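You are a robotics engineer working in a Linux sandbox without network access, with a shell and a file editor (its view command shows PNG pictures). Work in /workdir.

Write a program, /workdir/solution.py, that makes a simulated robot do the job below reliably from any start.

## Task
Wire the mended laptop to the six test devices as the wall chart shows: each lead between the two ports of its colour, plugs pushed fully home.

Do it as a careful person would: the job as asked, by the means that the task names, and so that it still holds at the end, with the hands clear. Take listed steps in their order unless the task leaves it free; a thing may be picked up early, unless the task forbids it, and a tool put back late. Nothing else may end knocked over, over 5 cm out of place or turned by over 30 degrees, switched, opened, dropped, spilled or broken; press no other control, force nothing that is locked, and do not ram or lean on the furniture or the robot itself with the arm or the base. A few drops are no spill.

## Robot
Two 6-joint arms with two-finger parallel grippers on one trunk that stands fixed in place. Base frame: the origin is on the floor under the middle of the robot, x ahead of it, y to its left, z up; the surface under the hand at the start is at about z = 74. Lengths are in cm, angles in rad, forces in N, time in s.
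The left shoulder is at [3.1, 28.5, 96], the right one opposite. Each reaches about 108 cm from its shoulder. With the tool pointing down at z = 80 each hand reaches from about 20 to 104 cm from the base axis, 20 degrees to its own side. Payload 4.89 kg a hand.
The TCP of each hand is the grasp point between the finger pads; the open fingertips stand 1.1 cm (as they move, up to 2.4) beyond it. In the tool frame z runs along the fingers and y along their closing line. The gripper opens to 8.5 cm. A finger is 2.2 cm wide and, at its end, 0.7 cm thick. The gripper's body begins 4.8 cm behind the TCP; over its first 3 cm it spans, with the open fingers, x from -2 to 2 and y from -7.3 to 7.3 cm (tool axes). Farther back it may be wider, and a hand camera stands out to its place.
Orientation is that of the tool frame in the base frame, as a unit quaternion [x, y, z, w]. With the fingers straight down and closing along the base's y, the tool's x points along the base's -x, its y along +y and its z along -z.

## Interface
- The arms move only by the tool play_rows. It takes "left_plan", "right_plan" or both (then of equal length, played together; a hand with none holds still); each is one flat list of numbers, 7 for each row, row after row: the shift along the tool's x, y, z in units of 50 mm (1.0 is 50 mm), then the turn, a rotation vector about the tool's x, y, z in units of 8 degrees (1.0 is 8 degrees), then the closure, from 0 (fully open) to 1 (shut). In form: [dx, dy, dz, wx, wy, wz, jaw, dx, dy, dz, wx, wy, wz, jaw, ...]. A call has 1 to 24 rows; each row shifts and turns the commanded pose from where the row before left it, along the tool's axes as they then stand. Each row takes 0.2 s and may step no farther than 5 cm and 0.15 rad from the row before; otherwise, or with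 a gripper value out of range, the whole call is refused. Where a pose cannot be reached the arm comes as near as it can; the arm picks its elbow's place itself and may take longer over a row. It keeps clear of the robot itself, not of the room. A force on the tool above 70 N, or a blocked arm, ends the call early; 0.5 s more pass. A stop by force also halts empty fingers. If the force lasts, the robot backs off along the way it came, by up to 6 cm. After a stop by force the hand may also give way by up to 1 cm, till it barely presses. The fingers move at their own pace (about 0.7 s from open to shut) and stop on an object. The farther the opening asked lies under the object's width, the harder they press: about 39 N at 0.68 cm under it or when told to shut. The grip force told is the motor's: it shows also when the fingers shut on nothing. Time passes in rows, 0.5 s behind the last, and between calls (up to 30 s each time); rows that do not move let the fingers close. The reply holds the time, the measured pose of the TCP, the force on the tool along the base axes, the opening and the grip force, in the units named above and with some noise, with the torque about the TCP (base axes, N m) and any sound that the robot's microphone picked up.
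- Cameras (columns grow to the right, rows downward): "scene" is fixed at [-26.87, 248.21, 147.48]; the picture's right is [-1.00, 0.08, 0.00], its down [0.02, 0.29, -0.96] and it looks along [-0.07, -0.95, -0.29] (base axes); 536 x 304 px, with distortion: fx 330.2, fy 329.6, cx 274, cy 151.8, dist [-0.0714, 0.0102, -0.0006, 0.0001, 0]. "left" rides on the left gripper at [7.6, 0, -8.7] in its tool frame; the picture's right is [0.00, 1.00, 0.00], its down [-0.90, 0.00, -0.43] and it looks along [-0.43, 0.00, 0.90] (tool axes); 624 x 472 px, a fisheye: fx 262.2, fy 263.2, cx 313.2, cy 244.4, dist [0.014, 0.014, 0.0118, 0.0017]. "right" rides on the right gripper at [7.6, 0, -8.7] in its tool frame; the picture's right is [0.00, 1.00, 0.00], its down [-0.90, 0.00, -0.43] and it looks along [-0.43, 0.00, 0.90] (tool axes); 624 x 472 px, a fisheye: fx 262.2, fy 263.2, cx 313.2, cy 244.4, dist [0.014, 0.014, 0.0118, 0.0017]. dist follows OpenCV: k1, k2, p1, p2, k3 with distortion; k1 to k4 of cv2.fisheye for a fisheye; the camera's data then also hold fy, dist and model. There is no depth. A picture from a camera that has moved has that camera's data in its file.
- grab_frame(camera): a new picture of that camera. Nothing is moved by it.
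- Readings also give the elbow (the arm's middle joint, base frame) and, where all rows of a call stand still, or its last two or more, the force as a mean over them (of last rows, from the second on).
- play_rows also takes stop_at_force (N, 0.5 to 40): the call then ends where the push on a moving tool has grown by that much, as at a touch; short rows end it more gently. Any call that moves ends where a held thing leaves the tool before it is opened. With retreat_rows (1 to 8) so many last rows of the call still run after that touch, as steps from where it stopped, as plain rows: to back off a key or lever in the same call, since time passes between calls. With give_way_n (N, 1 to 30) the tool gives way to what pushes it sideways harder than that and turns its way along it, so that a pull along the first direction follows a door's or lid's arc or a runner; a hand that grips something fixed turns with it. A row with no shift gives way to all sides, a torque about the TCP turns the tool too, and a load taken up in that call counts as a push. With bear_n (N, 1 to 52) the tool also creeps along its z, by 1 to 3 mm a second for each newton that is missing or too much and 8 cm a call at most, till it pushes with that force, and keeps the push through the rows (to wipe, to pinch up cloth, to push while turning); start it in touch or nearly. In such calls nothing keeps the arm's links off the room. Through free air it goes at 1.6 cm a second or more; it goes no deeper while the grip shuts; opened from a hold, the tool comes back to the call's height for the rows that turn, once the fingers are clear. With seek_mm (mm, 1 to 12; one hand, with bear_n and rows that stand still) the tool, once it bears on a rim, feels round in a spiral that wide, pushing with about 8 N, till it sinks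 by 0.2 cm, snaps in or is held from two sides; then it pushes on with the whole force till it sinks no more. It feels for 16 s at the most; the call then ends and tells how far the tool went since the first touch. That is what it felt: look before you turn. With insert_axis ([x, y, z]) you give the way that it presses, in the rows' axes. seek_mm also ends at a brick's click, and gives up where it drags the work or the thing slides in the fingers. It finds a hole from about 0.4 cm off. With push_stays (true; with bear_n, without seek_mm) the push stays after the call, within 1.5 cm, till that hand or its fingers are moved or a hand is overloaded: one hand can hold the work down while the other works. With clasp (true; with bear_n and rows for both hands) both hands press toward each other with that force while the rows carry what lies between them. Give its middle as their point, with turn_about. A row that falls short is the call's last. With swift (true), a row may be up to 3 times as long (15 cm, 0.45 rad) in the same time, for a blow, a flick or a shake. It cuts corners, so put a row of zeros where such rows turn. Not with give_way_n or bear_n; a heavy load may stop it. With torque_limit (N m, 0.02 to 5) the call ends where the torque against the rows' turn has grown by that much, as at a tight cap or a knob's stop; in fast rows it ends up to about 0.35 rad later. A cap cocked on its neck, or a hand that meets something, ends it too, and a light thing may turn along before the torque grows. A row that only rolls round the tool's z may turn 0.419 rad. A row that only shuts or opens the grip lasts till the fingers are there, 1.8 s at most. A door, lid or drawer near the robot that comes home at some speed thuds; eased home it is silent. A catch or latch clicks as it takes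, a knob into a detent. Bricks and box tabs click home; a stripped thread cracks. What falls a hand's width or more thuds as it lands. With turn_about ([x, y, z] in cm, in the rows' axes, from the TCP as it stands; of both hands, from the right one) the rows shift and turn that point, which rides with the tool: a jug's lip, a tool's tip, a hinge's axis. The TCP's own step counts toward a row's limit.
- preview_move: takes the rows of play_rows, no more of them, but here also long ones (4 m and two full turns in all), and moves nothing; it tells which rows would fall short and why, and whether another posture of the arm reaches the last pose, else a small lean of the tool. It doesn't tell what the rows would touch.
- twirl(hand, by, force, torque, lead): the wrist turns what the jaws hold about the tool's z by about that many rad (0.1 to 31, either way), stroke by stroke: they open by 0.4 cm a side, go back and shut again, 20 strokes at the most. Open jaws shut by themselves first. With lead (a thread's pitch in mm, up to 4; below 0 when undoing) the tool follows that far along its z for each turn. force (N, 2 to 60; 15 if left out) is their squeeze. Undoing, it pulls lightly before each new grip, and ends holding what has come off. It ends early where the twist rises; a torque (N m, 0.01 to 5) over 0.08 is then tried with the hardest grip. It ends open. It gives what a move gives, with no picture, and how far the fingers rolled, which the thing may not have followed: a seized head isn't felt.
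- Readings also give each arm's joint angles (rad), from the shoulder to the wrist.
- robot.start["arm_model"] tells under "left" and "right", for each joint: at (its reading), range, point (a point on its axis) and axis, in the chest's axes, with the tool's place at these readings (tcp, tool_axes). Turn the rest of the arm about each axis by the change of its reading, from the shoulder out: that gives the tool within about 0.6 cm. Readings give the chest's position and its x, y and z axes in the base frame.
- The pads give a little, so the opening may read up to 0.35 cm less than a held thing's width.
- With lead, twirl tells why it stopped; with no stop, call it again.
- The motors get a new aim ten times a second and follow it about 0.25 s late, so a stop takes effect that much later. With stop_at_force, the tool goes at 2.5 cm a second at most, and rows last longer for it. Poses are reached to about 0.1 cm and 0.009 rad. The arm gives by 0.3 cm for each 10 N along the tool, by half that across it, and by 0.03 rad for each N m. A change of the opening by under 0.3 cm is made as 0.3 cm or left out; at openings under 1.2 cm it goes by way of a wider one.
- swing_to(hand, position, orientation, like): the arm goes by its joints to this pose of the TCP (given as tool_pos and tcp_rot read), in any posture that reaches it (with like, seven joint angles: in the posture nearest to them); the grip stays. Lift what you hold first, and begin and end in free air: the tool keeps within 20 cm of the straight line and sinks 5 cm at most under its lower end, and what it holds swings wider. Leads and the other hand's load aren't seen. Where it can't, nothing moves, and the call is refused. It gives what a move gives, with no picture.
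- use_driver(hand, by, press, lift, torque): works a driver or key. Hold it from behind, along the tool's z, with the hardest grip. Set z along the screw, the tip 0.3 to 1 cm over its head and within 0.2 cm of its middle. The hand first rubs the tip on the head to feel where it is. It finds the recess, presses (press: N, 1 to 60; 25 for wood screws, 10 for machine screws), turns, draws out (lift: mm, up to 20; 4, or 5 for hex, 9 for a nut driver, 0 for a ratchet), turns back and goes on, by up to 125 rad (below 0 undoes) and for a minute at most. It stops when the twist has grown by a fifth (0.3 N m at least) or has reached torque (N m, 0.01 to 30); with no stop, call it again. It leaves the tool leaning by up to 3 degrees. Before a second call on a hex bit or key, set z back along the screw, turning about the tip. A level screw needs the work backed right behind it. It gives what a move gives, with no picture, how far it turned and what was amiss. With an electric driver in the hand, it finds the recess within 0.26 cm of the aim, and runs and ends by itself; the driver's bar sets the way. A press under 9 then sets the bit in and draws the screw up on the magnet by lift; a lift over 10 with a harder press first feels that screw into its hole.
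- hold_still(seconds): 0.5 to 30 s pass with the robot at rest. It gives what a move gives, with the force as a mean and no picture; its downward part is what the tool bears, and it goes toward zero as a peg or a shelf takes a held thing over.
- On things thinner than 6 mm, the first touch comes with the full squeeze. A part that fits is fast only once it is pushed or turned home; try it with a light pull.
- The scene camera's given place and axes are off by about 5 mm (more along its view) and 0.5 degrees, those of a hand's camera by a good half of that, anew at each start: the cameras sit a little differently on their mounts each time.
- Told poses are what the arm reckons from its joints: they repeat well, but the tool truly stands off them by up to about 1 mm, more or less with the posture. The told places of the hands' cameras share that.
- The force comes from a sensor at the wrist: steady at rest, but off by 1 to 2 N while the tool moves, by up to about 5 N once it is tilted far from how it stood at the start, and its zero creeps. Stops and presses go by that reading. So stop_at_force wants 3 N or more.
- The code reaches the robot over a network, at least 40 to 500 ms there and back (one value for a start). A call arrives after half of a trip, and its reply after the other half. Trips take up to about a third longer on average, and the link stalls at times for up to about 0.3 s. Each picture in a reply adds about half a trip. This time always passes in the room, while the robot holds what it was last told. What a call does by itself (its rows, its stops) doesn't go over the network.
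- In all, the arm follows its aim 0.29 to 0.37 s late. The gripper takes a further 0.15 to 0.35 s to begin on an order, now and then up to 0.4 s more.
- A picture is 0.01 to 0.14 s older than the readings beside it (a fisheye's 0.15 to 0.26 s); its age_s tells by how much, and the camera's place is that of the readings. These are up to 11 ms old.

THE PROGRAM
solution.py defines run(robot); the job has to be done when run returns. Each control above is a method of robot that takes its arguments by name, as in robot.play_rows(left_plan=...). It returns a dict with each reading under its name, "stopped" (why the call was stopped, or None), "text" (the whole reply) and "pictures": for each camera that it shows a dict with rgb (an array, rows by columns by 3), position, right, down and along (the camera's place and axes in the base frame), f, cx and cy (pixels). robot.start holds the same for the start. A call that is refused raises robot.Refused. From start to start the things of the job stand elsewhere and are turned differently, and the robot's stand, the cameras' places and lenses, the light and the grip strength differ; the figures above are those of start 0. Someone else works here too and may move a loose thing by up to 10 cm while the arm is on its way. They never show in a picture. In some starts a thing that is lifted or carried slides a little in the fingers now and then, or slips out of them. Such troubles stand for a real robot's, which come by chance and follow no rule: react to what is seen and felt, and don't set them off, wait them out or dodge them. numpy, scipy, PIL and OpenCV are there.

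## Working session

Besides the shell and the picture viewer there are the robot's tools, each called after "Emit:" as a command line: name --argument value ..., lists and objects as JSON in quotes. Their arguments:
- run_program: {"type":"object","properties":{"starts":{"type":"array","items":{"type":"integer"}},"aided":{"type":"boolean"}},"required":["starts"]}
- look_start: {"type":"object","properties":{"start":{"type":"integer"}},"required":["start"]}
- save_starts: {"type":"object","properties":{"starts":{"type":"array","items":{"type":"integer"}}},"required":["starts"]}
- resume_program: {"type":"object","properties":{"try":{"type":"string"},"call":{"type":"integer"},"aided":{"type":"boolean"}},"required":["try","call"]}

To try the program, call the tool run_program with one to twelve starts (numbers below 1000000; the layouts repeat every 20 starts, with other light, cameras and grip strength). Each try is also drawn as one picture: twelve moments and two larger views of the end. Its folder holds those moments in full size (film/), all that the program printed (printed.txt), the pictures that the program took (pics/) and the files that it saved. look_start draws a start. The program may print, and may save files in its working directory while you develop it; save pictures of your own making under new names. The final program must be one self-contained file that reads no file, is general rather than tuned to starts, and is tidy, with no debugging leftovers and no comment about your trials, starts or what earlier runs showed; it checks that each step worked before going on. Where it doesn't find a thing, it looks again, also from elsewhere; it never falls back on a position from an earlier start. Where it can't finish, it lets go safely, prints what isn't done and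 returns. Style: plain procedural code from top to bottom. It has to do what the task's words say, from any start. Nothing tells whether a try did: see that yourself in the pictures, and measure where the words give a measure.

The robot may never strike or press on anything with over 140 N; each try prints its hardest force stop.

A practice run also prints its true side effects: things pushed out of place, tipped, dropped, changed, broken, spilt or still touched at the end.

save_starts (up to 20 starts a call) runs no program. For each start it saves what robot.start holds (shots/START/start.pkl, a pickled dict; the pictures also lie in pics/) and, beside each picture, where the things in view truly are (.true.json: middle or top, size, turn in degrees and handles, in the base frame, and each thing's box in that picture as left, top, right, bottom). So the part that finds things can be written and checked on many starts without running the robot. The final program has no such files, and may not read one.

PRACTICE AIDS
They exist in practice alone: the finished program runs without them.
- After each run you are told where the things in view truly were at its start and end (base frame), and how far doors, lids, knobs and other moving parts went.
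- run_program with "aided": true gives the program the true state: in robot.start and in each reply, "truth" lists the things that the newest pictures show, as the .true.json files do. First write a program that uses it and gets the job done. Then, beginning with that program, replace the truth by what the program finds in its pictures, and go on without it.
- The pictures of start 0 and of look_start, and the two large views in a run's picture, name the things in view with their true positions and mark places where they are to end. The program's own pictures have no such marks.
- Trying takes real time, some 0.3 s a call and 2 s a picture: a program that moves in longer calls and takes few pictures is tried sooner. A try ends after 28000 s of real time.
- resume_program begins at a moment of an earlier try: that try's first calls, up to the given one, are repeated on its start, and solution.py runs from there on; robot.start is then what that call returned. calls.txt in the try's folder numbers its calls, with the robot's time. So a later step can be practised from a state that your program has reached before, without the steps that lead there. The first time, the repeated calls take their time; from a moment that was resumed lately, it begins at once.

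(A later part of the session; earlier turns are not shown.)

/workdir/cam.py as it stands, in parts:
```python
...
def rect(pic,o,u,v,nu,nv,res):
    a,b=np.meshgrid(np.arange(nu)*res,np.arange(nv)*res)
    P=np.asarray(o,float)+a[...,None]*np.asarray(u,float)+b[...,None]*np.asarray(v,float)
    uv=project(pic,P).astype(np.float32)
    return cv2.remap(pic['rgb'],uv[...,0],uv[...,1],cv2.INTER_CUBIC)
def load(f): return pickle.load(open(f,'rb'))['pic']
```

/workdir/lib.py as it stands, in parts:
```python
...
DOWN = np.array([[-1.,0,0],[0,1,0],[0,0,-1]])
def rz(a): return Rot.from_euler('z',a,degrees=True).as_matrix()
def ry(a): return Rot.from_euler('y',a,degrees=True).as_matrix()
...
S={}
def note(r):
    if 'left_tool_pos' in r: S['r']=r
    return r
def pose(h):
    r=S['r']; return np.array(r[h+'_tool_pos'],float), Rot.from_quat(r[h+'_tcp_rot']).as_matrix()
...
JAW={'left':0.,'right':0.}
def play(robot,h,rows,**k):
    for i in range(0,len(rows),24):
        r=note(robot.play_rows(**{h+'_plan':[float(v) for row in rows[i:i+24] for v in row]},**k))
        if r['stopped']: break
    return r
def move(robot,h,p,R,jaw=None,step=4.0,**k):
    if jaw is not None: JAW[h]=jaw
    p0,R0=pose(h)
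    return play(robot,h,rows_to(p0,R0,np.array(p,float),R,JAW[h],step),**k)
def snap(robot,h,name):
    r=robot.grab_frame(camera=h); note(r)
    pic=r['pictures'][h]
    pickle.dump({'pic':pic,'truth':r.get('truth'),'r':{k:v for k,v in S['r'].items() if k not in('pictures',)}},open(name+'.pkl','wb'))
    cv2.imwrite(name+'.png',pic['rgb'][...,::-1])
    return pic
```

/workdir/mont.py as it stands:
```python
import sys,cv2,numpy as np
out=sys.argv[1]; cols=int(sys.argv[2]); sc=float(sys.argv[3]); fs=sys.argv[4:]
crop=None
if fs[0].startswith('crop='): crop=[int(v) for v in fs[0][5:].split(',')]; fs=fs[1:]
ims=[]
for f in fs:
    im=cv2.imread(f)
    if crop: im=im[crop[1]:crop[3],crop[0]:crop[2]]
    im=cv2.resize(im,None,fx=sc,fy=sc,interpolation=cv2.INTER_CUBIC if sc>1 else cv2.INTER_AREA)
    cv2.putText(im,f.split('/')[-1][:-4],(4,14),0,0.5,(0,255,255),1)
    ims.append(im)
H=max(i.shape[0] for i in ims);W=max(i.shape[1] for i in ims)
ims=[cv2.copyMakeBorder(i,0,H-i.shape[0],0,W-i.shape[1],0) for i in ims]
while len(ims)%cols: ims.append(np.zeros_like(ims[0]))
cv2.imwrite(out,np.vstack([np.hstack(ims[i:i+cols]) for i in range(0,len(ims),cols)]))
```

View /workdir/v/a.png

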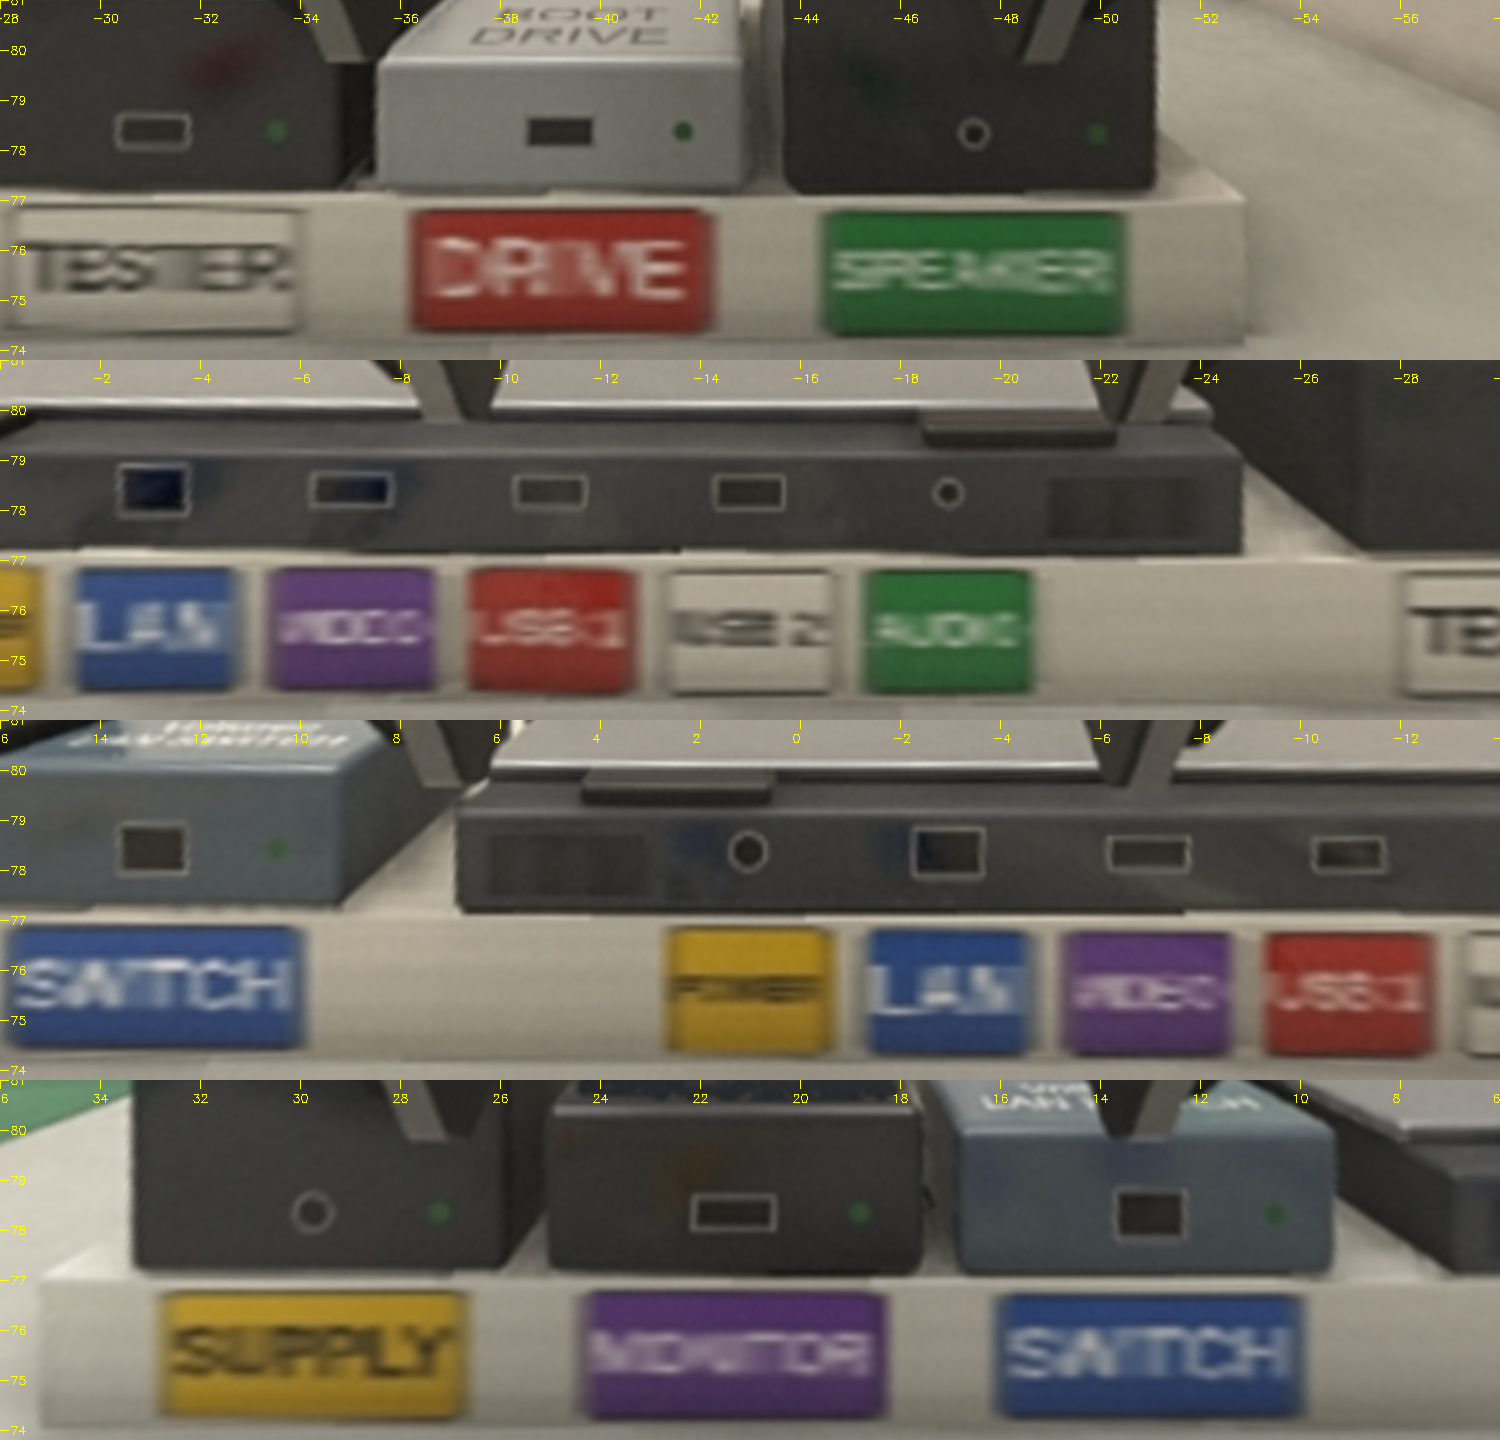

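```bash
cd /workdir
cat > ex2.py <<'EOF'
def run(robot):
    note(robot.start)
    move(robot,'left',[55,35,100],DOWN)
    move(robot,'right',[66,-35,80],DOWN,jaw=1.0)
    for jaw in (1.0,0.8,0.65,0.5):
        move(robot,'right',[66,-35,77.2],DOWN,jaw=jaw)
        play(robot,'right',[[0,0,0,0,0,0,jaw]]*4)
        r=move(robot,'right',[66,-35,75.0],DOWN,step=0.1,stop_at_force=3)
        print(jaw,r['stopped'],r['right_tool_pos'],r['right_finger_gap'],r['right_ft_force'])
        r=note(robot.hold_still(seconds=0.5)); print(r['right_tool_pos'],r['right_ft_force'])
        move(robot,'right',[66,-35,78],DOWN)
    T=[('green',62.3,-41.5,-6),('red',60,-24.5,-11),('white',64.1,-15.8,-31),('blue',65.2,3.0,3),('purple',62.5,14.3,7),('yellow',62.5,23.6,25)]
    for i,(c,x,y,a) in enumerate(T):
        h='right' if i<3 else 'left'
        if i==3: move(robot,'right',[55,-40,100],DOWN)
        for k,(yaw,tilt) in enumerate([(0,0),(90 if i>=3 else -90,40)]):
            R=rz(a+yaw)@ry(-tilt)@DOWN
            cam=np.array([x,y,74.5])+rz(a+yaw)@(np.array([0,0,12.5]) if k==0 else np.array([-8.5,0,6.0]))
            p=cam-R@np.array([7.6,0,-8.7])
            p0,R0=pose(h)
            move(robot,h,p0+[0,0,max(0,88-p0[2])],R0,jaw=0)
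            move(robot,h,[p[0],p[1],88],R)
            if k==0 and p[0]>68: p[0]=68
            r=move(robot,h,p,R)
            print(c,k,p,pose(h)[0],r['stopped'])
            snap(robot,h,c+str(k))
        p0,R0=pose(h)
        move(robot,h,p0+[0,0,10],R0)
    move(robot,'left',[55,30,95],DOWN)
    move(robot,'left',[55,18,93],rz(-90)@ry(-60)@DOWN)
    move(robot,'right',[58,-8,88],DOWN,jaw=0.8)
    snap(robot,'left','hand')
EOF
cat lib.py ex2.py > solution.py
```

```text
(no output)
```

Emit:
run_program --starts '[0]' --aided true

```text
start 0: the program ran to its end; ended at 158 s after 81 calls; force stops 0; side effects: none; picture: runs/003_start0/film.png
truly, at the start (base frame, cm): yellow lead middle [49.7, 21.4, 74.3]; yellow plug middle [62.5, 23.6, 74.5], turned -65.0 degrees; yellow plug middle [59.8, 29.6, 74.5], turned -65.0 degrees; blue lead middle [52.5, 0.0, 74.4]; blue plug middle [65.3, -3.2, 74.7], turned -94.0 degrees; blue plug middle [65.2, 3.0, 74.6], turned -87.0 degrees; purple lead middle [49.3, 11.3, 74.4]; purple plug middle [61.2, 8.3, 74.5], turned -87.0 degrees; purple plug middle [62.5, 14.3, 74.5], turned -83.0 degrees; red lead middle [47.0, -25.2, 74.3]; red plug middle [60.0, -24.5, 74.5], turned -101.0 degrees; red plug middle [58.7, -30.9, 74.5], turned -101.0 degrees; white lead middle [55.3, -6.3, 74.3]; white plug middle [67.7, -10.3, 74.5], turned -120.0 degrees; white plug middle [64.1, -15.8, 74.5], turned -121.0 degrees; green lead middle [49.2, -43.4, 74.3]
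truly, at the end (base frame, cm): yellow lead middle [49.7, 21.4, 74.3]; yellow plug middle [62.5, 23.6, 74.5], turned -65.0 degrees; yellow plug middle [59.8, 29.6, 74.5], turned -65.0 degrees; blue lead middle [52.5, 0.0, 74.4]; blue plug middle [65.3, -3.2, 74.7], turned -94.0 degrees; blue plug middle [65.2, 3.0, 74.6], turned -87.0 degrees; purple lead middle [49.3, 11.3, 74.4]; purple plug middle [61.2, 8.3, 74.5], turned -87.0 degrees; purple plug middle [62.5, 14.3, 74.5], turned -83.0 degrees; red lead middle [47.0, -25.2, 74.3]; red plug middle [60.0, -24.5, 74.5], turned -101.0 degrees; red plug middle [58.7, -30.9, 74.5], turned -101.0 degrees; white lead middle [55.3, -6.3, 74.3]; white plug middle [67.7, -10.3, 74.5], turned -120.0 degrees; white plug middle [64.1, -15.8, 74.5], turned -121.0 degrees; green lead middle [49.2, -43.4, 74.3]
1.0 stopped in row 11 (right hand): the force on the tool changed by as much as was asked; the commanded pose now lies on the row's line, as far along as the tool got [66.06, -35.03, 76.42] 0.0 [0.1, 0.2, 0.5]
[66.06, -35.03, 76.42] [0.2, 0.1, 0.3]
0.8 stopped in row 10 (right hand): the force on the tool changed by as much as was asked; the commanded pose now lies on the row's line, as far along as the tool got [66.08, -35.03, 76.46] 1.68 [-0.2, 0.2, 0.6]
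[66.08, -35.03, 76.46] [-0.2, -0.2, 0.6]
0.65 stopped in row 11 (right hand): the force on the tool changed by as much as was asked; the commanded pose now lies on the row's line, as far along as the tool got [66.01, -35.05, 76.41] 3.0 [-0.3, -0.2, 0.9]
[66.01, -35.05, 76.41] [-0.3, 0.0, 0.4]
0.5 stopped in row 12 (right hand): the force on the tool changed by as much as was asked; the commanded pose now lies on the row's line, as far along as the tool got [66.04, -35.04, 76.27] 4.28 [-0.4, -0.1, 1.0]
[66.04, -35.04, 76.27] [-0.1, 0.0, 0.6]
green 0 [ 68.         -42.29441632  78.3       ] [ 68.53 -42.4   79.53] None
green 1 [ 61.9953842  -44.39822573  78.72059918] [ 61.9  -44.43  78.73] None
red 0 [ 67.46036659 -25.95014836  78.3       ] [ 67.48 -26.    78.27] None
red 1 [ 59.44394634 -27.36064809  78.72059918] [ 59.49 -27.39  78.7 ] None
white 0 [ 68.         -19.71428937  78.3       ] [ 68.01 -19.74  78.23] None
white 1 [ 62.59908121 -18.29794835  78.72059918] [ 62.59 -18.25  78.64] None
blue 0 [68.          3.39775327 78.3       ] [68.07  3.33 78.2 ] None
blue 1 [65.04748308  5.91019618 78.72059918] [65.09  5.81 78.7 ] None
purple 0 [68.         15.22620701 78.3       ] [68.01 15.3  78.25] None
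purple 1 [62.14484958 17.19246804 78.72059918] [62.11 17.17 78.72] None
yellow 0 [68.         26.81189879 78.3       ] [67.99 26.72 78.33] None
yellow 1 [61.2684101  26.24115306 78.72059918] [61.24 26.23 78.72] None
```

```bash
cd /workdir; D=runs/003_start0; python3 -c "
import pickle
d=pickle.load(open('$D/green0.pkl','rb')); print(d['r']['text'])
print(d['pic']['position'])
"; python3 mont.py v/a.png 4 2.2 crop=220,100,420,280 $D/green0.png $D/green1.png $D/red0.png $D/red1.png $D/white0.png $D/white1.png $D/blue0.png $D/blue1.png $D/purple0.png $D/purple1.png $D/yellow0.png $D/yellow1.png
```

```text
t: 48.1
left_tool_pos: [54.95, 35.01, 99.99]
left_tcp_rot: [0.0, 1.0, -0.001, 0.0]
left_ft_force: [-0.5, -0.4, 0.4]
left_torque: [0.06, -0.05, 0.01]
left_finger_gap: 8.53
left_finger_force: 0.0
left_joint angles: [-0.133, 0.026, 0.0, 1.918, 1.944, 1.571, -0.133]
left_elbow: [7.2, 41.5, 138.49]
right_tool_pos: [68.53, -42.4, 79.53]
right_tcp_rot: [0.05, 0.999, -0.007, 0.016]
right_ft_force: [9.4, -0.8, 25.3]
right_torque: [-0.28, -0.4, 0.01]
right_finger_gap: 8.53
right_finger_force: 0.1
right_joint angles: [-0.22, 0.576, 0.0, 1.801, 2.412, 1.578, -0.12]
right_elbow: [28.79, -46.41, 131.59]
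right joints allow a turn about the tool's z of: [3.142, -2.793]
chest position: [-0.01, 0.04, 96.0]
chest axes: [[1.0, 0.0, 0.0004], [0.0, 1.0, -0.0003], [-0.0004, 0.0003, 1.0]]
[ 60.59 -41.52  87.93]
```

View /workdir/v/a.png

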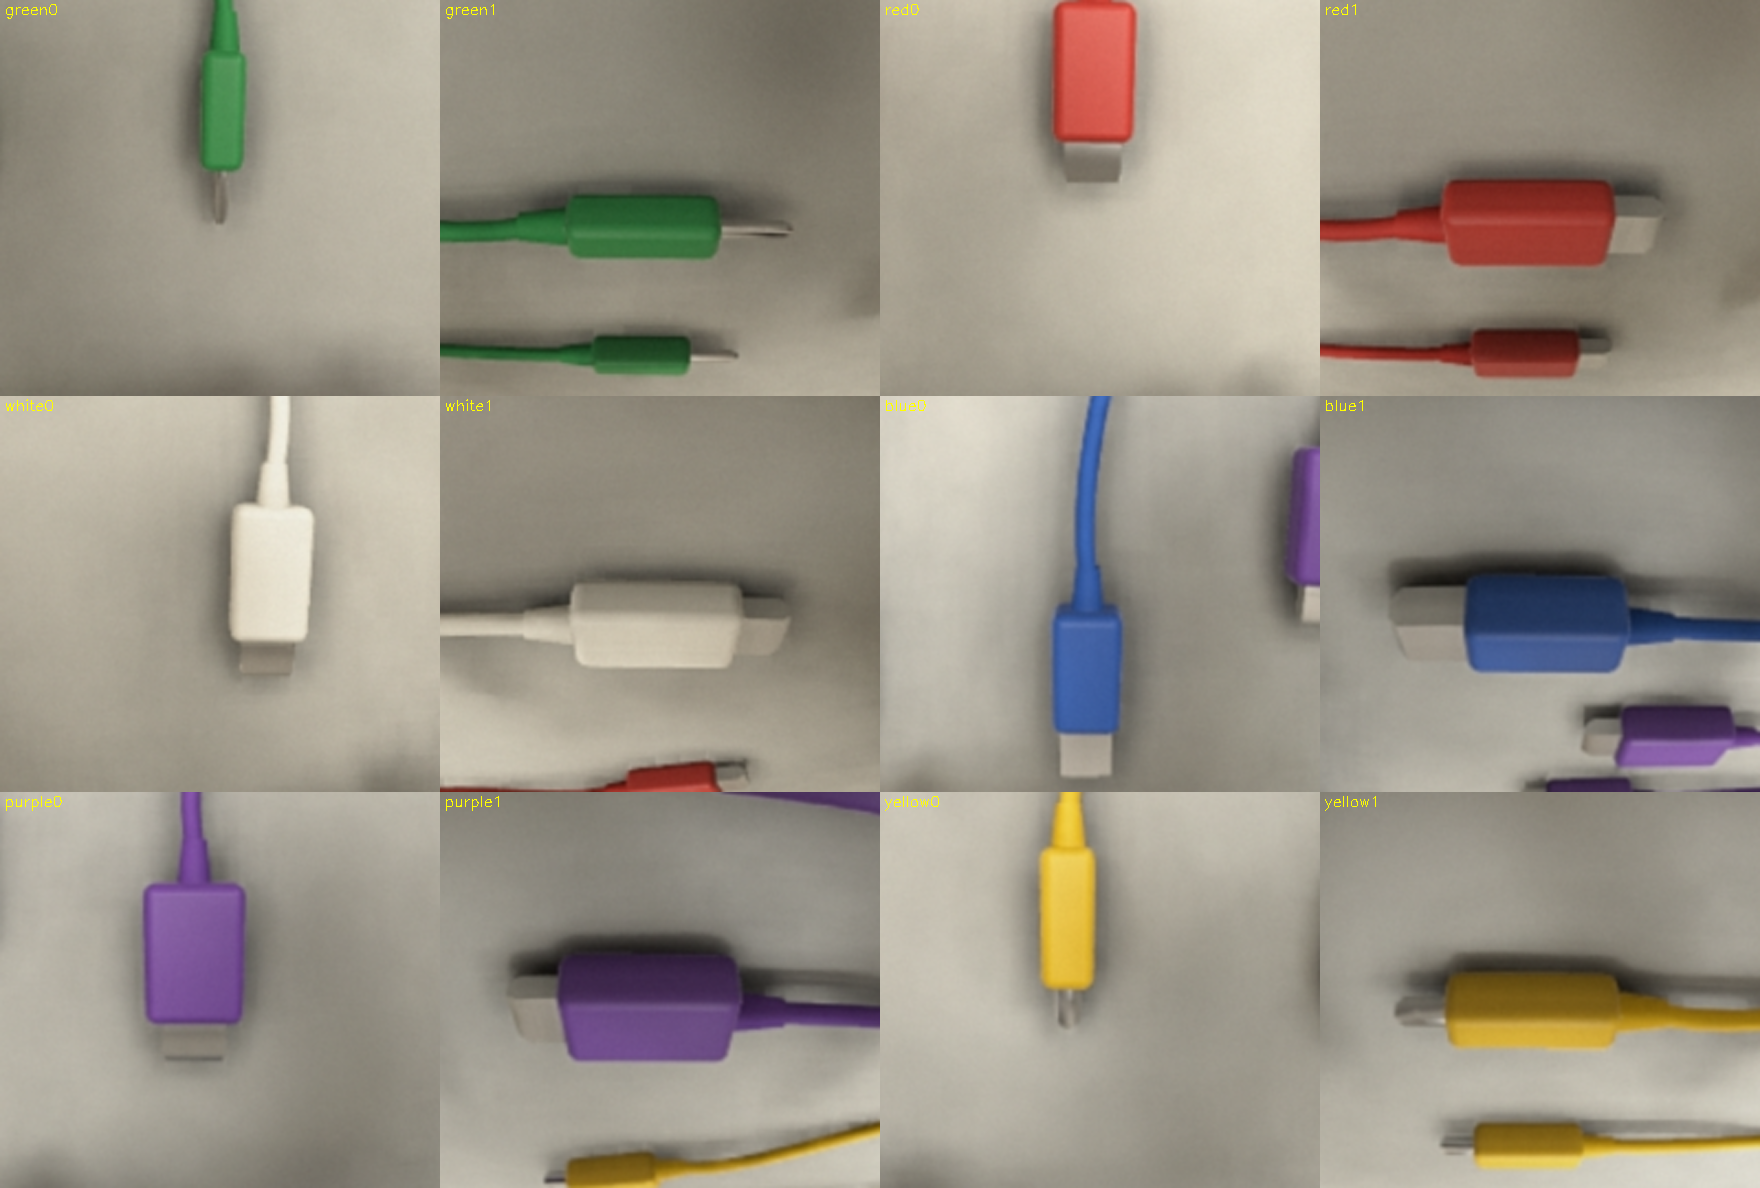

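View /workdir/runs/003_start0/hand.png

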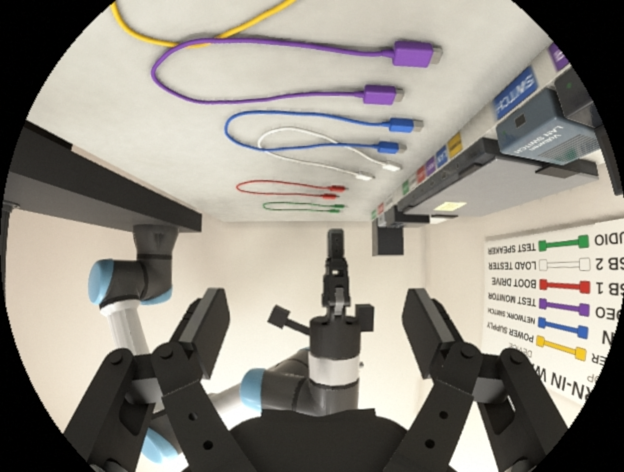

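```bash
cd /workdir; python3 -c "
from cam import *
D='runs/003_start0/'
p=load(D+'hand.pkl')
res=0.05
im=rect(p,[58-18,-8,88+30],[1,0,0],[0,0,-1],720,700,res)[...,::-1].copy()
for k in range(0,37,2):
    cv2.line(im,(int(k/res),0),(int(k/res),700),(0,200,255) if k==18 else (90,160,160),1); cv2.putText(im,str(18-k),(int(k/res)+2,22),0,0.4,(0,0,255),1)
for k in range(0,35,2):
    cv2.line(im,(0,int(k/res)),(720,int(k/res)),(90,160,160),1); cv2.putText(im,str(k-30),(10,int(k/res)-2),0,0.4,(0,0,255),1)
p=load('runs/002_start0/r0.pkl')
im2=rect(p,[73.33,-28,92],[0,-1,0],[0,0,-1],600,400,res)[...,::-1].copy()
for k in range(0,20,1):
    cv2.line(im2,(0,int(k/res)),(20,int(k/res)),(0,255,255),1); cv2.putText(im2,str(92-k),(22,int(k/res)+4),0,0.4,(0,255,255),1)
p=load('runs/002_start0/l1.pkl')
im3=rect(p,[73.33,36,89],[0,-1,0],[0,0,-1],600,300,res)[...,::-1].copy()
for k in range(0,15,1):
    cv2.line(im3,(0,int(k/res)),(20,int(k/res)),(0,255,255),1); cv2.putText(im3,str(89-k),(22,int(k/res)+4),0,0.4,(0,255,255),1)
cv2.imwrite('v/a.png',np.hstack([im,np.vstack([im2,im3])]))
"

```

```text
(no output)
```

View /workdir/v/a.png

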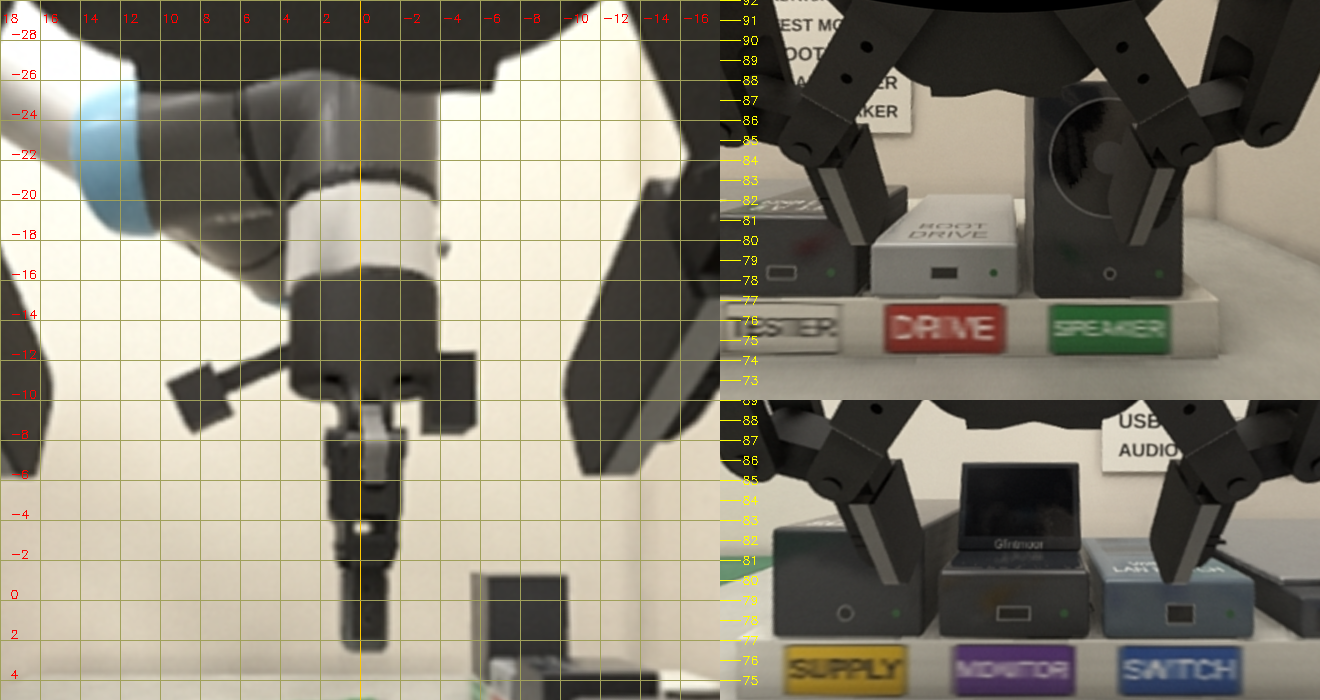

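```bash
cd /workdir
grep green v/truth.txt | head -3; python3 -c "
from cam import *
from lib import rz
D='runs/003_start0/'
T=[('green',62.3,-41.5,-6,0.9),('red',60,-24.5,-11,1.0),('white',64.1,-15.8,-31,1.0),('blue',65.2,3.0,3,1.3),('purple',62.5,14.3,7,1.1),('yellow',62.5,23.6,25,1.1)]
rows=[]
res=0.0125
for c,x,y,a,h in T:
    R=rz(a); r=[]
    for k in (0,1):
        p=load(D+c+str(k)+'.pkl')
        o=np.array([x,y,74+h/2])+R@np.array([-3.5,1.5,0])
        im=rect(p,o,R[:,0],-R[:,1],560,240,res)[...,::-1].copy()
        for q in np.arange(0,7.1,0.5):
            cv2.line(im,(int(q/res),0),(int(q/res),12 if q%1==0.5 else 6),(0,0,255),1); cv2.line(im,(int(q/res),228),(int(q/res),240),(0,0,255),1)
        cv2.line(im,(280,0),(280,240),(0,0,0),1);cv2.line(im,(0,120),(560,120),(0,0,0),1)
        r.append(im)
    rows.append(np.hstack(r))
cv2.imwrite('v/a.png',np.vstack(rows))
"

```

```text
(no output)
```

View /workdir/v/a.png

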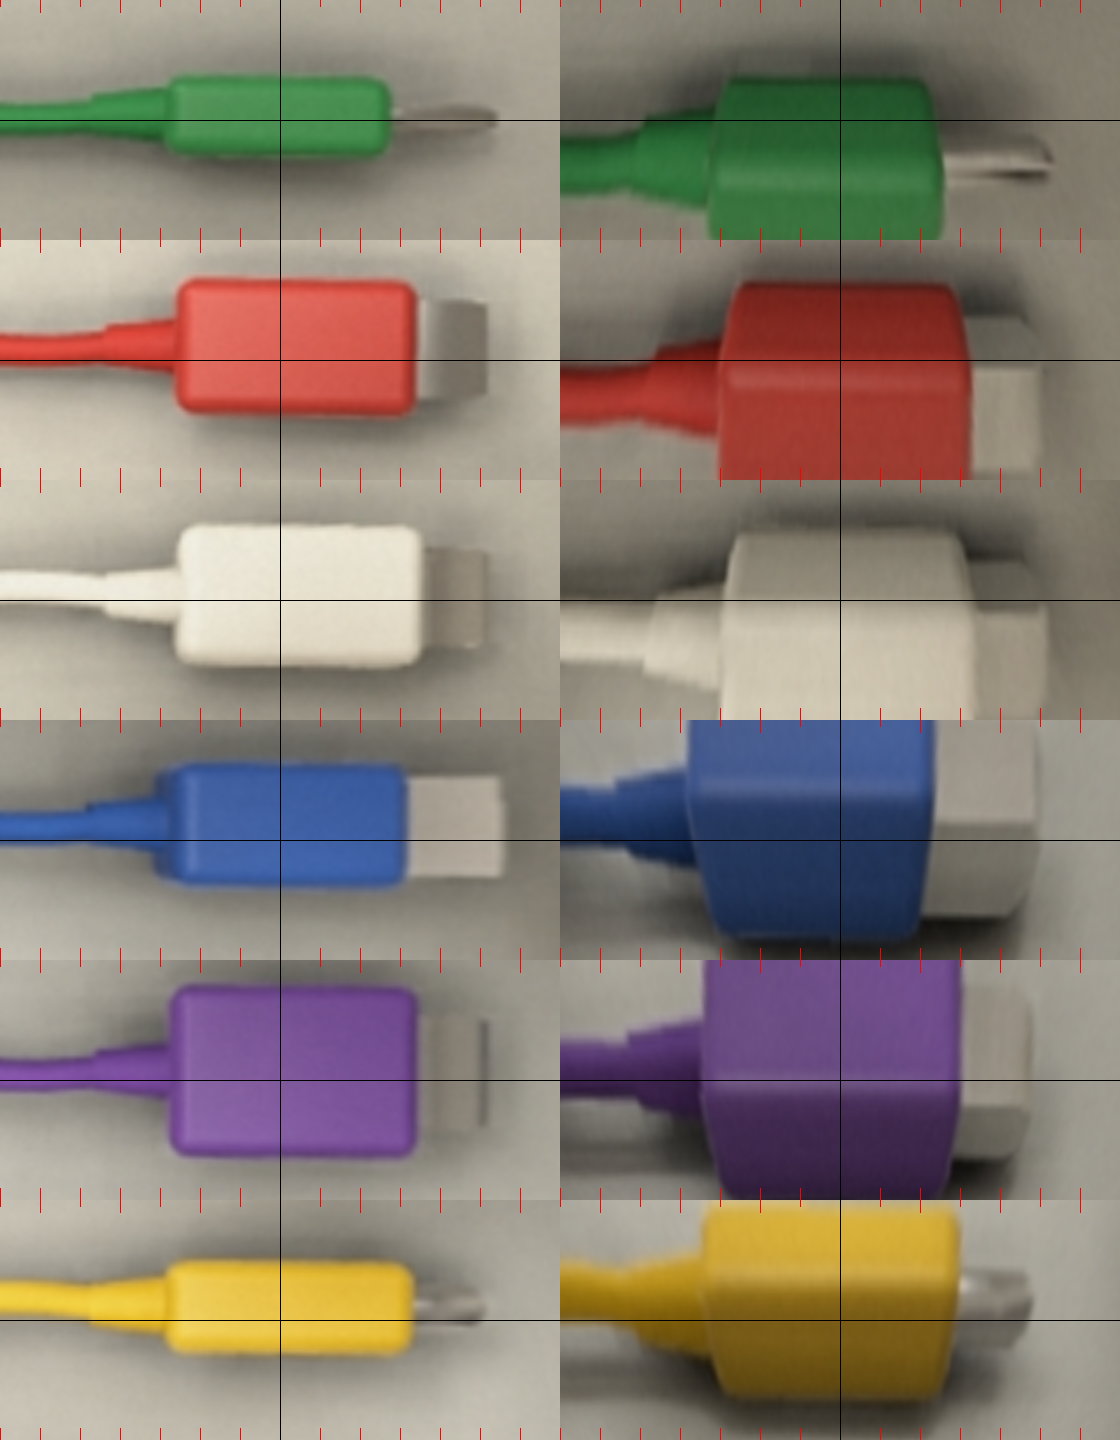

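```bash
cd /workdir
cat > ex3.py <<'EOF'
T=12
def rd(h,tag,r=None):
    r=r or S['r']
    print(tag,'t',r['t'],r[h+'_tool_pos'],r[h+'_tcp_rot'],'F',r[h+'_ft_force'],'M',r[h+'_torque'],'gap',r[h+'_finger_gap'],r[h+'_finger_force'],(r['stopped'] or '')[:60],[l for l in r['text'].split('\n') if 'sound' in l or 'micro' in l or 'click' in l])
def grasp(robot,h,x,y,a,w,hh,back=0.2):
    R=rz(a)@ry(-T)@DOWN
    g=np.array([x,y,74+hh/2])-rz(a)[:,0]*back
    z=74+2.42*math.cos(math.radians(T))+1.1*math.sin(math.radians(T))+0.05
    s=(z-g[2])/math.cos(math.radians(T))
    p=g-R[:,2]*s
    move(robot,h,p+[0,0,5],R,jaw=1-(w+1.2)/8.53)
    move(robot,h,p+[0,0,1],R)
    r=move(robot,h,p,R,step=0.25,stop_at_force=4); rd(h,'down')
    JAW[h]=1.0
    play(robot,h,[[0,0,0,0,0,0,1.0]]); rd(h,'shut')
    p1,R1=pose(h)
    return R1.T@(np.array([x,y,74+hh/2])-p1)
def run(robot):
    note(robot.start)
    h='right'
    move(robot,'left',[55,30,100],DOWN)
    c=grasp(robot,h,60.0,-24.5,-11,1.7,1.0)
    print('in hand',c)
    snap(robot,h,'held0')
    p,R=pose(h); move(robot,h,p+[0,0,6],R,step=2); rd(h,'lift')
    R=ry(-T)@DOWN
    def at(dx,dy,dz): return np.array([73.33-2.4+dx,-11.0+dy,78.35+dz])-R@c
    move(robot,h,at(-2,0,0),R,step=2); move(robot,h,at(-2,0,0),R); rd(h,'front')
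    snap(robot,h,'held1')
    Ro=rz(-80)@ry(-40)@DOWN
    cam=np.array([68.5,-11+15,83.5])
    po=cam-Ro@np.array([7.6,0,-8.7])
    move(robot,'left',po+[0,6,8],Ro); move(robot,'left',po+[0,2,0],Ro); rd('left','obs')
    snap(robot,'left','side1')
    for dy,dz in [(0,0),(0.1,0),(0.2,0),(0.3,0),(-0.1,0),(-0.2,0),(-0.3,0),(0,0.1),(0,0.2),(0,0.3),(0,-0.1),(0,-0.2),(0,-0.3)]:
        move(robot,h,at(-0.5,dy,dz),R);move(robot,h,at(-0.5,dy,dz),R)
        move(robot,h,at(1.0,dy,dz),R,step=0.1,stop_at_force=5)
        print(dy,dz,np.round(pose(h)[0]-at(0,0,0),2),S['r'][h+'_ft_force'],bool(S['r']['stopped']))
        move(robot,h,pose(h)[0]-[1.2,0,0],R,step=0.3)
    move(robot,h,at(-0.3,0,0),R);move(robot,h,at(-0.3,0,0),R)
    d=R.T@np.array([0.15,0,0])/5
    for i in range(14):
        r=play(robot,h,[list(d)+[0,0,0,1.0]]+[[0,0,0,0,0,0,1.0]]*2)
        print(np.round(pose(h)[0]-at(0,0,0),2),end=' '); rd(h,i)
        if r[h+'_ft_force'][0]<-35: break
    snap(robot,'left','side2'); snap(robot,h,'held2')
    print(S['r']['text']); print([t for t in S['r']['truth'] if t['name']=='red plug'])
EOF
cat lib.py ex3.py > solution.py
```

```text
(no output)
```

Emit:
run_program --starts '[0]' --aided true

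```text
start 0: the program ran to its end; ended at 142 s after 83 calls; force stops 0; side effects: red lead a is still touched; picture: runs/004_start0/film.png
truly, at the start (base frame, cm): yellow lead middle [49.7, 21.4, 74.3]; yellow plug middle [62.5, 23.6, 74.5], turned -65.0 degrees; yellow plug middle [59.8, 29.6, 74.5], turned -65.0 degrees; blue lead middle [52.5, 0.0, 74.4]; blue plug middle [65.3, -3.2, 74.7], turned -94.0 degrees; blue plug middle [65.2, 3.0, 74.6], turned -87.0 degrees; purple lead middle [49.3, 11.3, 74.4]; purple plug middle [61.2, 8.3, 74.5], turned -87.0 degrees; purple plug middle [62.5, 14.3, 74.5], turned -83.0 degrees; red lead middle [47.0, -25.2, 74.3]; red plug middle [60.0, -24.5, 74.5], turned -101.0 degrees; red plug middle [58.7, -30.9, 74.5], turned -101.0 degrees; white lead middle [55.3, -6.3, 74.3]; white plug middle [67.7, -10.3, 74.5], turned -120.0 degrees; white plug middle [64.1, -15.8, 74.5], turned -121.0 degrees; green lead middle [49.2, -43.4, 74.3]
truly, at the end (base frame, cm): yellow lead middle [49.7, 21.4, 74.3]; blue lead middle [52.5, 0.0, 74.4]; blue plug middle [65.3, -3.2, 74.7], turned -94.0 degrees; blue plug middle [65.2, 3.0, 74.6], turned -87.0 degrees; purple lead middle [49.3, 11.3, 74.4]; purple plug middle [61.2, 8.3, 74.5], turned -87.0 degrees; purple plug middle [62.5, 14.3, 74.5], turned -83.0 degrees; red lead middle [55.3, -15.5, 75.2]; red plug middle [71.7, -11.0, 78.3], turned -90.0 degrees; red plug middle [59.1, -30.9, 74.5], turned -141.0 degrees; white lead middle [55.3, -6.3, 74.3]; white plug middle [67.7, -10.3, 74.5], turned -120.0 degrees; white plug middle [64.1, -15.8, 74.5], turned -121.0 degrees; green lead middle [49.2, -43.4, 74.3]; green plug middle [62.3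, -41.5, 74.5], turned -96.0 degrees; green plug middle [61.6, -48.1, 74.5], turned -96.0 degrees
 80.45] [0.001, 0.995, 0.002, 0.1] F [-7.3, 0.9, -0.9] M [-0.06, 0.27, 0.0] gap 1.68 39.2  []
[ 0.37 -0.01 -0.06] 5 t 126.8 [70.59, -10.99, 80.44] [0.001, 0.995, 0.002, 0.099] F [-9.0, 0.4, -1.3] M [-0.07, 0.26, -0.02] gap 1.68 38.7  []
[ 0.53 -0.03 -0.07] 6 t 128.7 [70.75, -11.01, 80.43] [0.001, 0.995, 0.002, 0.099] F [-8.5, 1.0, -1.8] M [-0.08, 0.26, -0.02] gap 1.68 38.5  []
[ 0.66 -0.03 -0.06] 7 t 130.4 [70.88, -11.01, 80.44] [0.001, 0.995, 0.002, 0.099] F [-8.3, 0.8, -2.3] M [-0.05, 0.26, -0.01] gap 1.68 39.4  []
[ 0.78 -0.01 -0.05] 8 t 132.1 [71.0, -10.99, 80.45] [0.002, 0.995, 0.002, 0.099] F [-10.1, 0.7, -1.7] M [-0.05, 0.29, 0.01] gap 1.68 38.7  []
[ 0.79 -0.   -0.04] 9 t 133.7 [71.01, -10.98, 80.46] [0.0, 0.995, 0.0, 0.098] F [-15.1, 0.3, -0.6] M [-0.08, 0.4, 0.02] gap 1.68 38.5  []
[ 0.8  -0.   -0.03] 10 t 135.3 [71.02, -10.98, 80.47] [0.0, 0.995, -0.001, 0.096] F [-18.0, -2.1, 0.5] M [-0.13, 0.45, 0.02] gap 1.68 38.4  []
[ 0.81  0.01 -0.02] 11 t 137.0 [71.03, -10.97, 80.48] [0.0, 0.996, -0.002, 0.093] F [-24.1, -2.4, 1.5] M [-0.16, 0.56, -0.01] gap 1.68 39.3  []
[ 0.81  0.01 -0.02] 12 t 138.7 [71.03, -10.97, 80.48] [0.0, 0.996, -0.002, 0.093] F [-27.6, -2.7, 1.7] M [-0.14, 0.52, -0.03] gap 1.68 38.7  []
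[ 0.82  0.01 -0.02] 13 t 140.3 [71.04, -10.97, 80.48] [0.0, 0.996, -0.002, 0.091] F [-34.3, -3.2, 2.6] M [-0.16, 0.5, -0.02] gap 1.68 39.0  []
t: 140.3
left_tool_pos: [70.48, -5.24, 81.72]
left_tcp_rot: [0.604, 0.719, -0.219, 0.263]
left_ft_force: [2.0, 0.6, 2.0]
left_mean force: [2.03, 0.46, 2.01]
left_torque: [0.12, 0.28, -0.16]
left_finger_gap: 8.53
left_finger_force: 0.0
left_joint angles: [0.283, 0.831, 0.0, 1.534, 2.721, 0.955, -1.0]
left_elbow: [36.01, 32.58, 124.59]
right_tool_pos: [71.04, -10.97, 80.48]
right_tcp_rot: [0.0, 0.996, -0.002, 0.091]
right_ft_force: [-34.3, -3.2, 2.6]
right_mean force: [-33.64, -3.15, 2.68]
right_torque: [-0.16, 0.5, -0.02]
right_finger_gap: 1.68
right_finger_force: 39.0
right_joint angles: [0.276, 0.705, 0.0, 1.587, 2.468, 1.625, 0.272]
right_elbow: [32.29, -33.8, 128.32]
right joints allow a turn about the tool's z of: [2.793, -3.316]
chest position: [-0.07, 0.0, 96.0]
chest axes: [[1.0, 0.0, 0.0009], [0.0, 1.0, 0.0001], [-0.0009, -0.0001, 1.0]]
[{'name': 'red plug', 'centre': [71.7, -11.0, 78.3], 'size': [1.7, 1.0, 4.8], 'yaw': -90.0, 'tilt': 90, 'foot_top_z': [77.8, 78.8]}, {'name': 'red plug', 'centre': [59.1, -30.9, 74.5], 'size': [1.7, 1.0, 4.8], 'yaw': -141.0, 'tilt': 90, 'foot_top_z': [74.0, 75.0]}]
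```

```bash
cd /workdir; D=runs/004_start0; head -26 $D/printed.txt | cut -c1-220; python3 mont.py v/a.png 2 1.3 $D/held1.png $D/side1.png $D/held2.png $D/side2.png
```

```text
down t 7.6 [59.28, -24.36, 76.61] [0.096, 0.99, -0.006, 0.107] F [0.9, 0.6, 0.6] M [-0.09, 0.15, -0.02] gap 2.88 0.1  []
shut t 9.3 [59.29, -24.36, 76.65] [0.096, 0.99, -0.006, 0.107] F [0.3, 0.7, 0.6] M [-0.1, 0.1, -0.03] gap 1.72 38.8  []
in hand [-0.24948022 -0.02026451  2.2546727 ]
lift t 11.5 [59.31, -24.35, 82.64] [0.096, 0.99, -0.006, 0.107] F [0.4, 0.6, -0.6] M [-0.09, 0.06, -0.04] gap 1.68 38.9  []
front t 15.8 [68.22, -11.0, 80.55] [0.002, 0.995, 0.002, 0.104] F [0.1, 0.6, -0.3] M [-0.08, 0.01, -0.02] gap 1.68 38.8  []
obs t 21.4 [70.57, -5.29, 81.72] [0.604, 0.719, -0.22, 0.263] F [2.0, 0.4, 2.5] M [0.16, 0.3, -0.14] gap 8.53 0.2  []
0 0 [ 0.1  -0.02 -0.02] [0.9, -0.1, -0.2] True
0.1 0 [-0.09  0.08 -0.02] [-0.2, 0.1, -0.1] True
0.2 0 [-0.12  0.24 -0.04] [0.3, 0.6, -0.2] True
0.3 0 [-0.14  0.3  -0.01] [0.5, 0.4, -0.1] True
-0.1 0 [ 0.07 -0.08  0.01] [1.5, 1.3, 0.0] True
-0.2 0 [-0.01 -0.1  -0.  ] [2.2, 1.9, -0.4] True
-0.3 0 [-0.14 -0.26 -0.06] [0.1, 0.5, -0.1] True
0 0.1 [ 0.05  0.01 -0.01] [0.1, 0.3, 0.3] True
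0 0.2 [-0.16 -0.01  0.21] [-0.3, 0.6, -0.4] True
0 0.3 [-0.14 -0.06  0.29] [-0.1, 0.6, -0.2] True
0 -0.1 [ 0.03 -0.01 -0.02] [1.0, 0.7, 0.4] True
0 -0.2 [-0.03 -0.   -0.17] [2.5, 0.5, 0.5] True
0 -0.3 [-0.17 -0.02 -0.23] [0.9, 0.4, 0.5] True
[-0.12 -0.01 -0.01] 0 t 118.6 [70.1, -10.99, 80.49] [0.002, 0.995, 0.001, 0.104] F [0.0, 0.7, -0.4] M [-0.12, 0.02, -0.03] gap 1.68 38.8  []
[-0.11 -0.01 -0.  ] 1 t 120.2 [70.11, -10.99, 80.5] [0.002, 0.995, 0.002, 0.102] F [-2.2, 1.0, -1.7] M [-0.13, 0.17, -0.02] gap 1.68 38.4  []
[ 0.09 -0.03 -0.07] 2 t 121.8 [70.31, -11.01, 80.43] [0.002, 0.995, 0.002, 0.102] F [-2.0, 1.1, -1.8] M [-0.08, 0.21, -0.01] gap 1.68 39.2  []
[ 0.14 -0.03 -0.07] 3 t 123.5 [70.36, -11.01, 80.43] [0.002, 0.995, 0.002, 0.101] F [-5.1, 1.3, -1.1] M [-0.12, 0.23, -0.02] gap 1.68 38.7  []
[ 0.23 -0.03 -0.05] 4 t 125.2 [70.45, -11.01, 80.45] [0.001, 0.995, 0.002, 0.1] F [-7.3, 0.9, -0.9] M [-0.06, 0.27, 0.0] gap 1.68 39.2  []
[ 0.37 -0.01 -0.06] 5 t 126.8 [70.59, -10.99, 80.44] [0.001, 0.995, 0.002, 0.099] F [-9.0, 0.4, -1.3] M [-0.07, 0.26, -0.02] gap 1.68 38.7  []
[ 0.53 -0.03 -0.07] 6 t 128.7 [70.75, -11.01, 80.43] [0.001, 0.995, 0.002, 0.099] F [-8.5, 1.0, -1.8] M [-0.08, 0.26, -0.02] gap 1.68 38.5  []
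```

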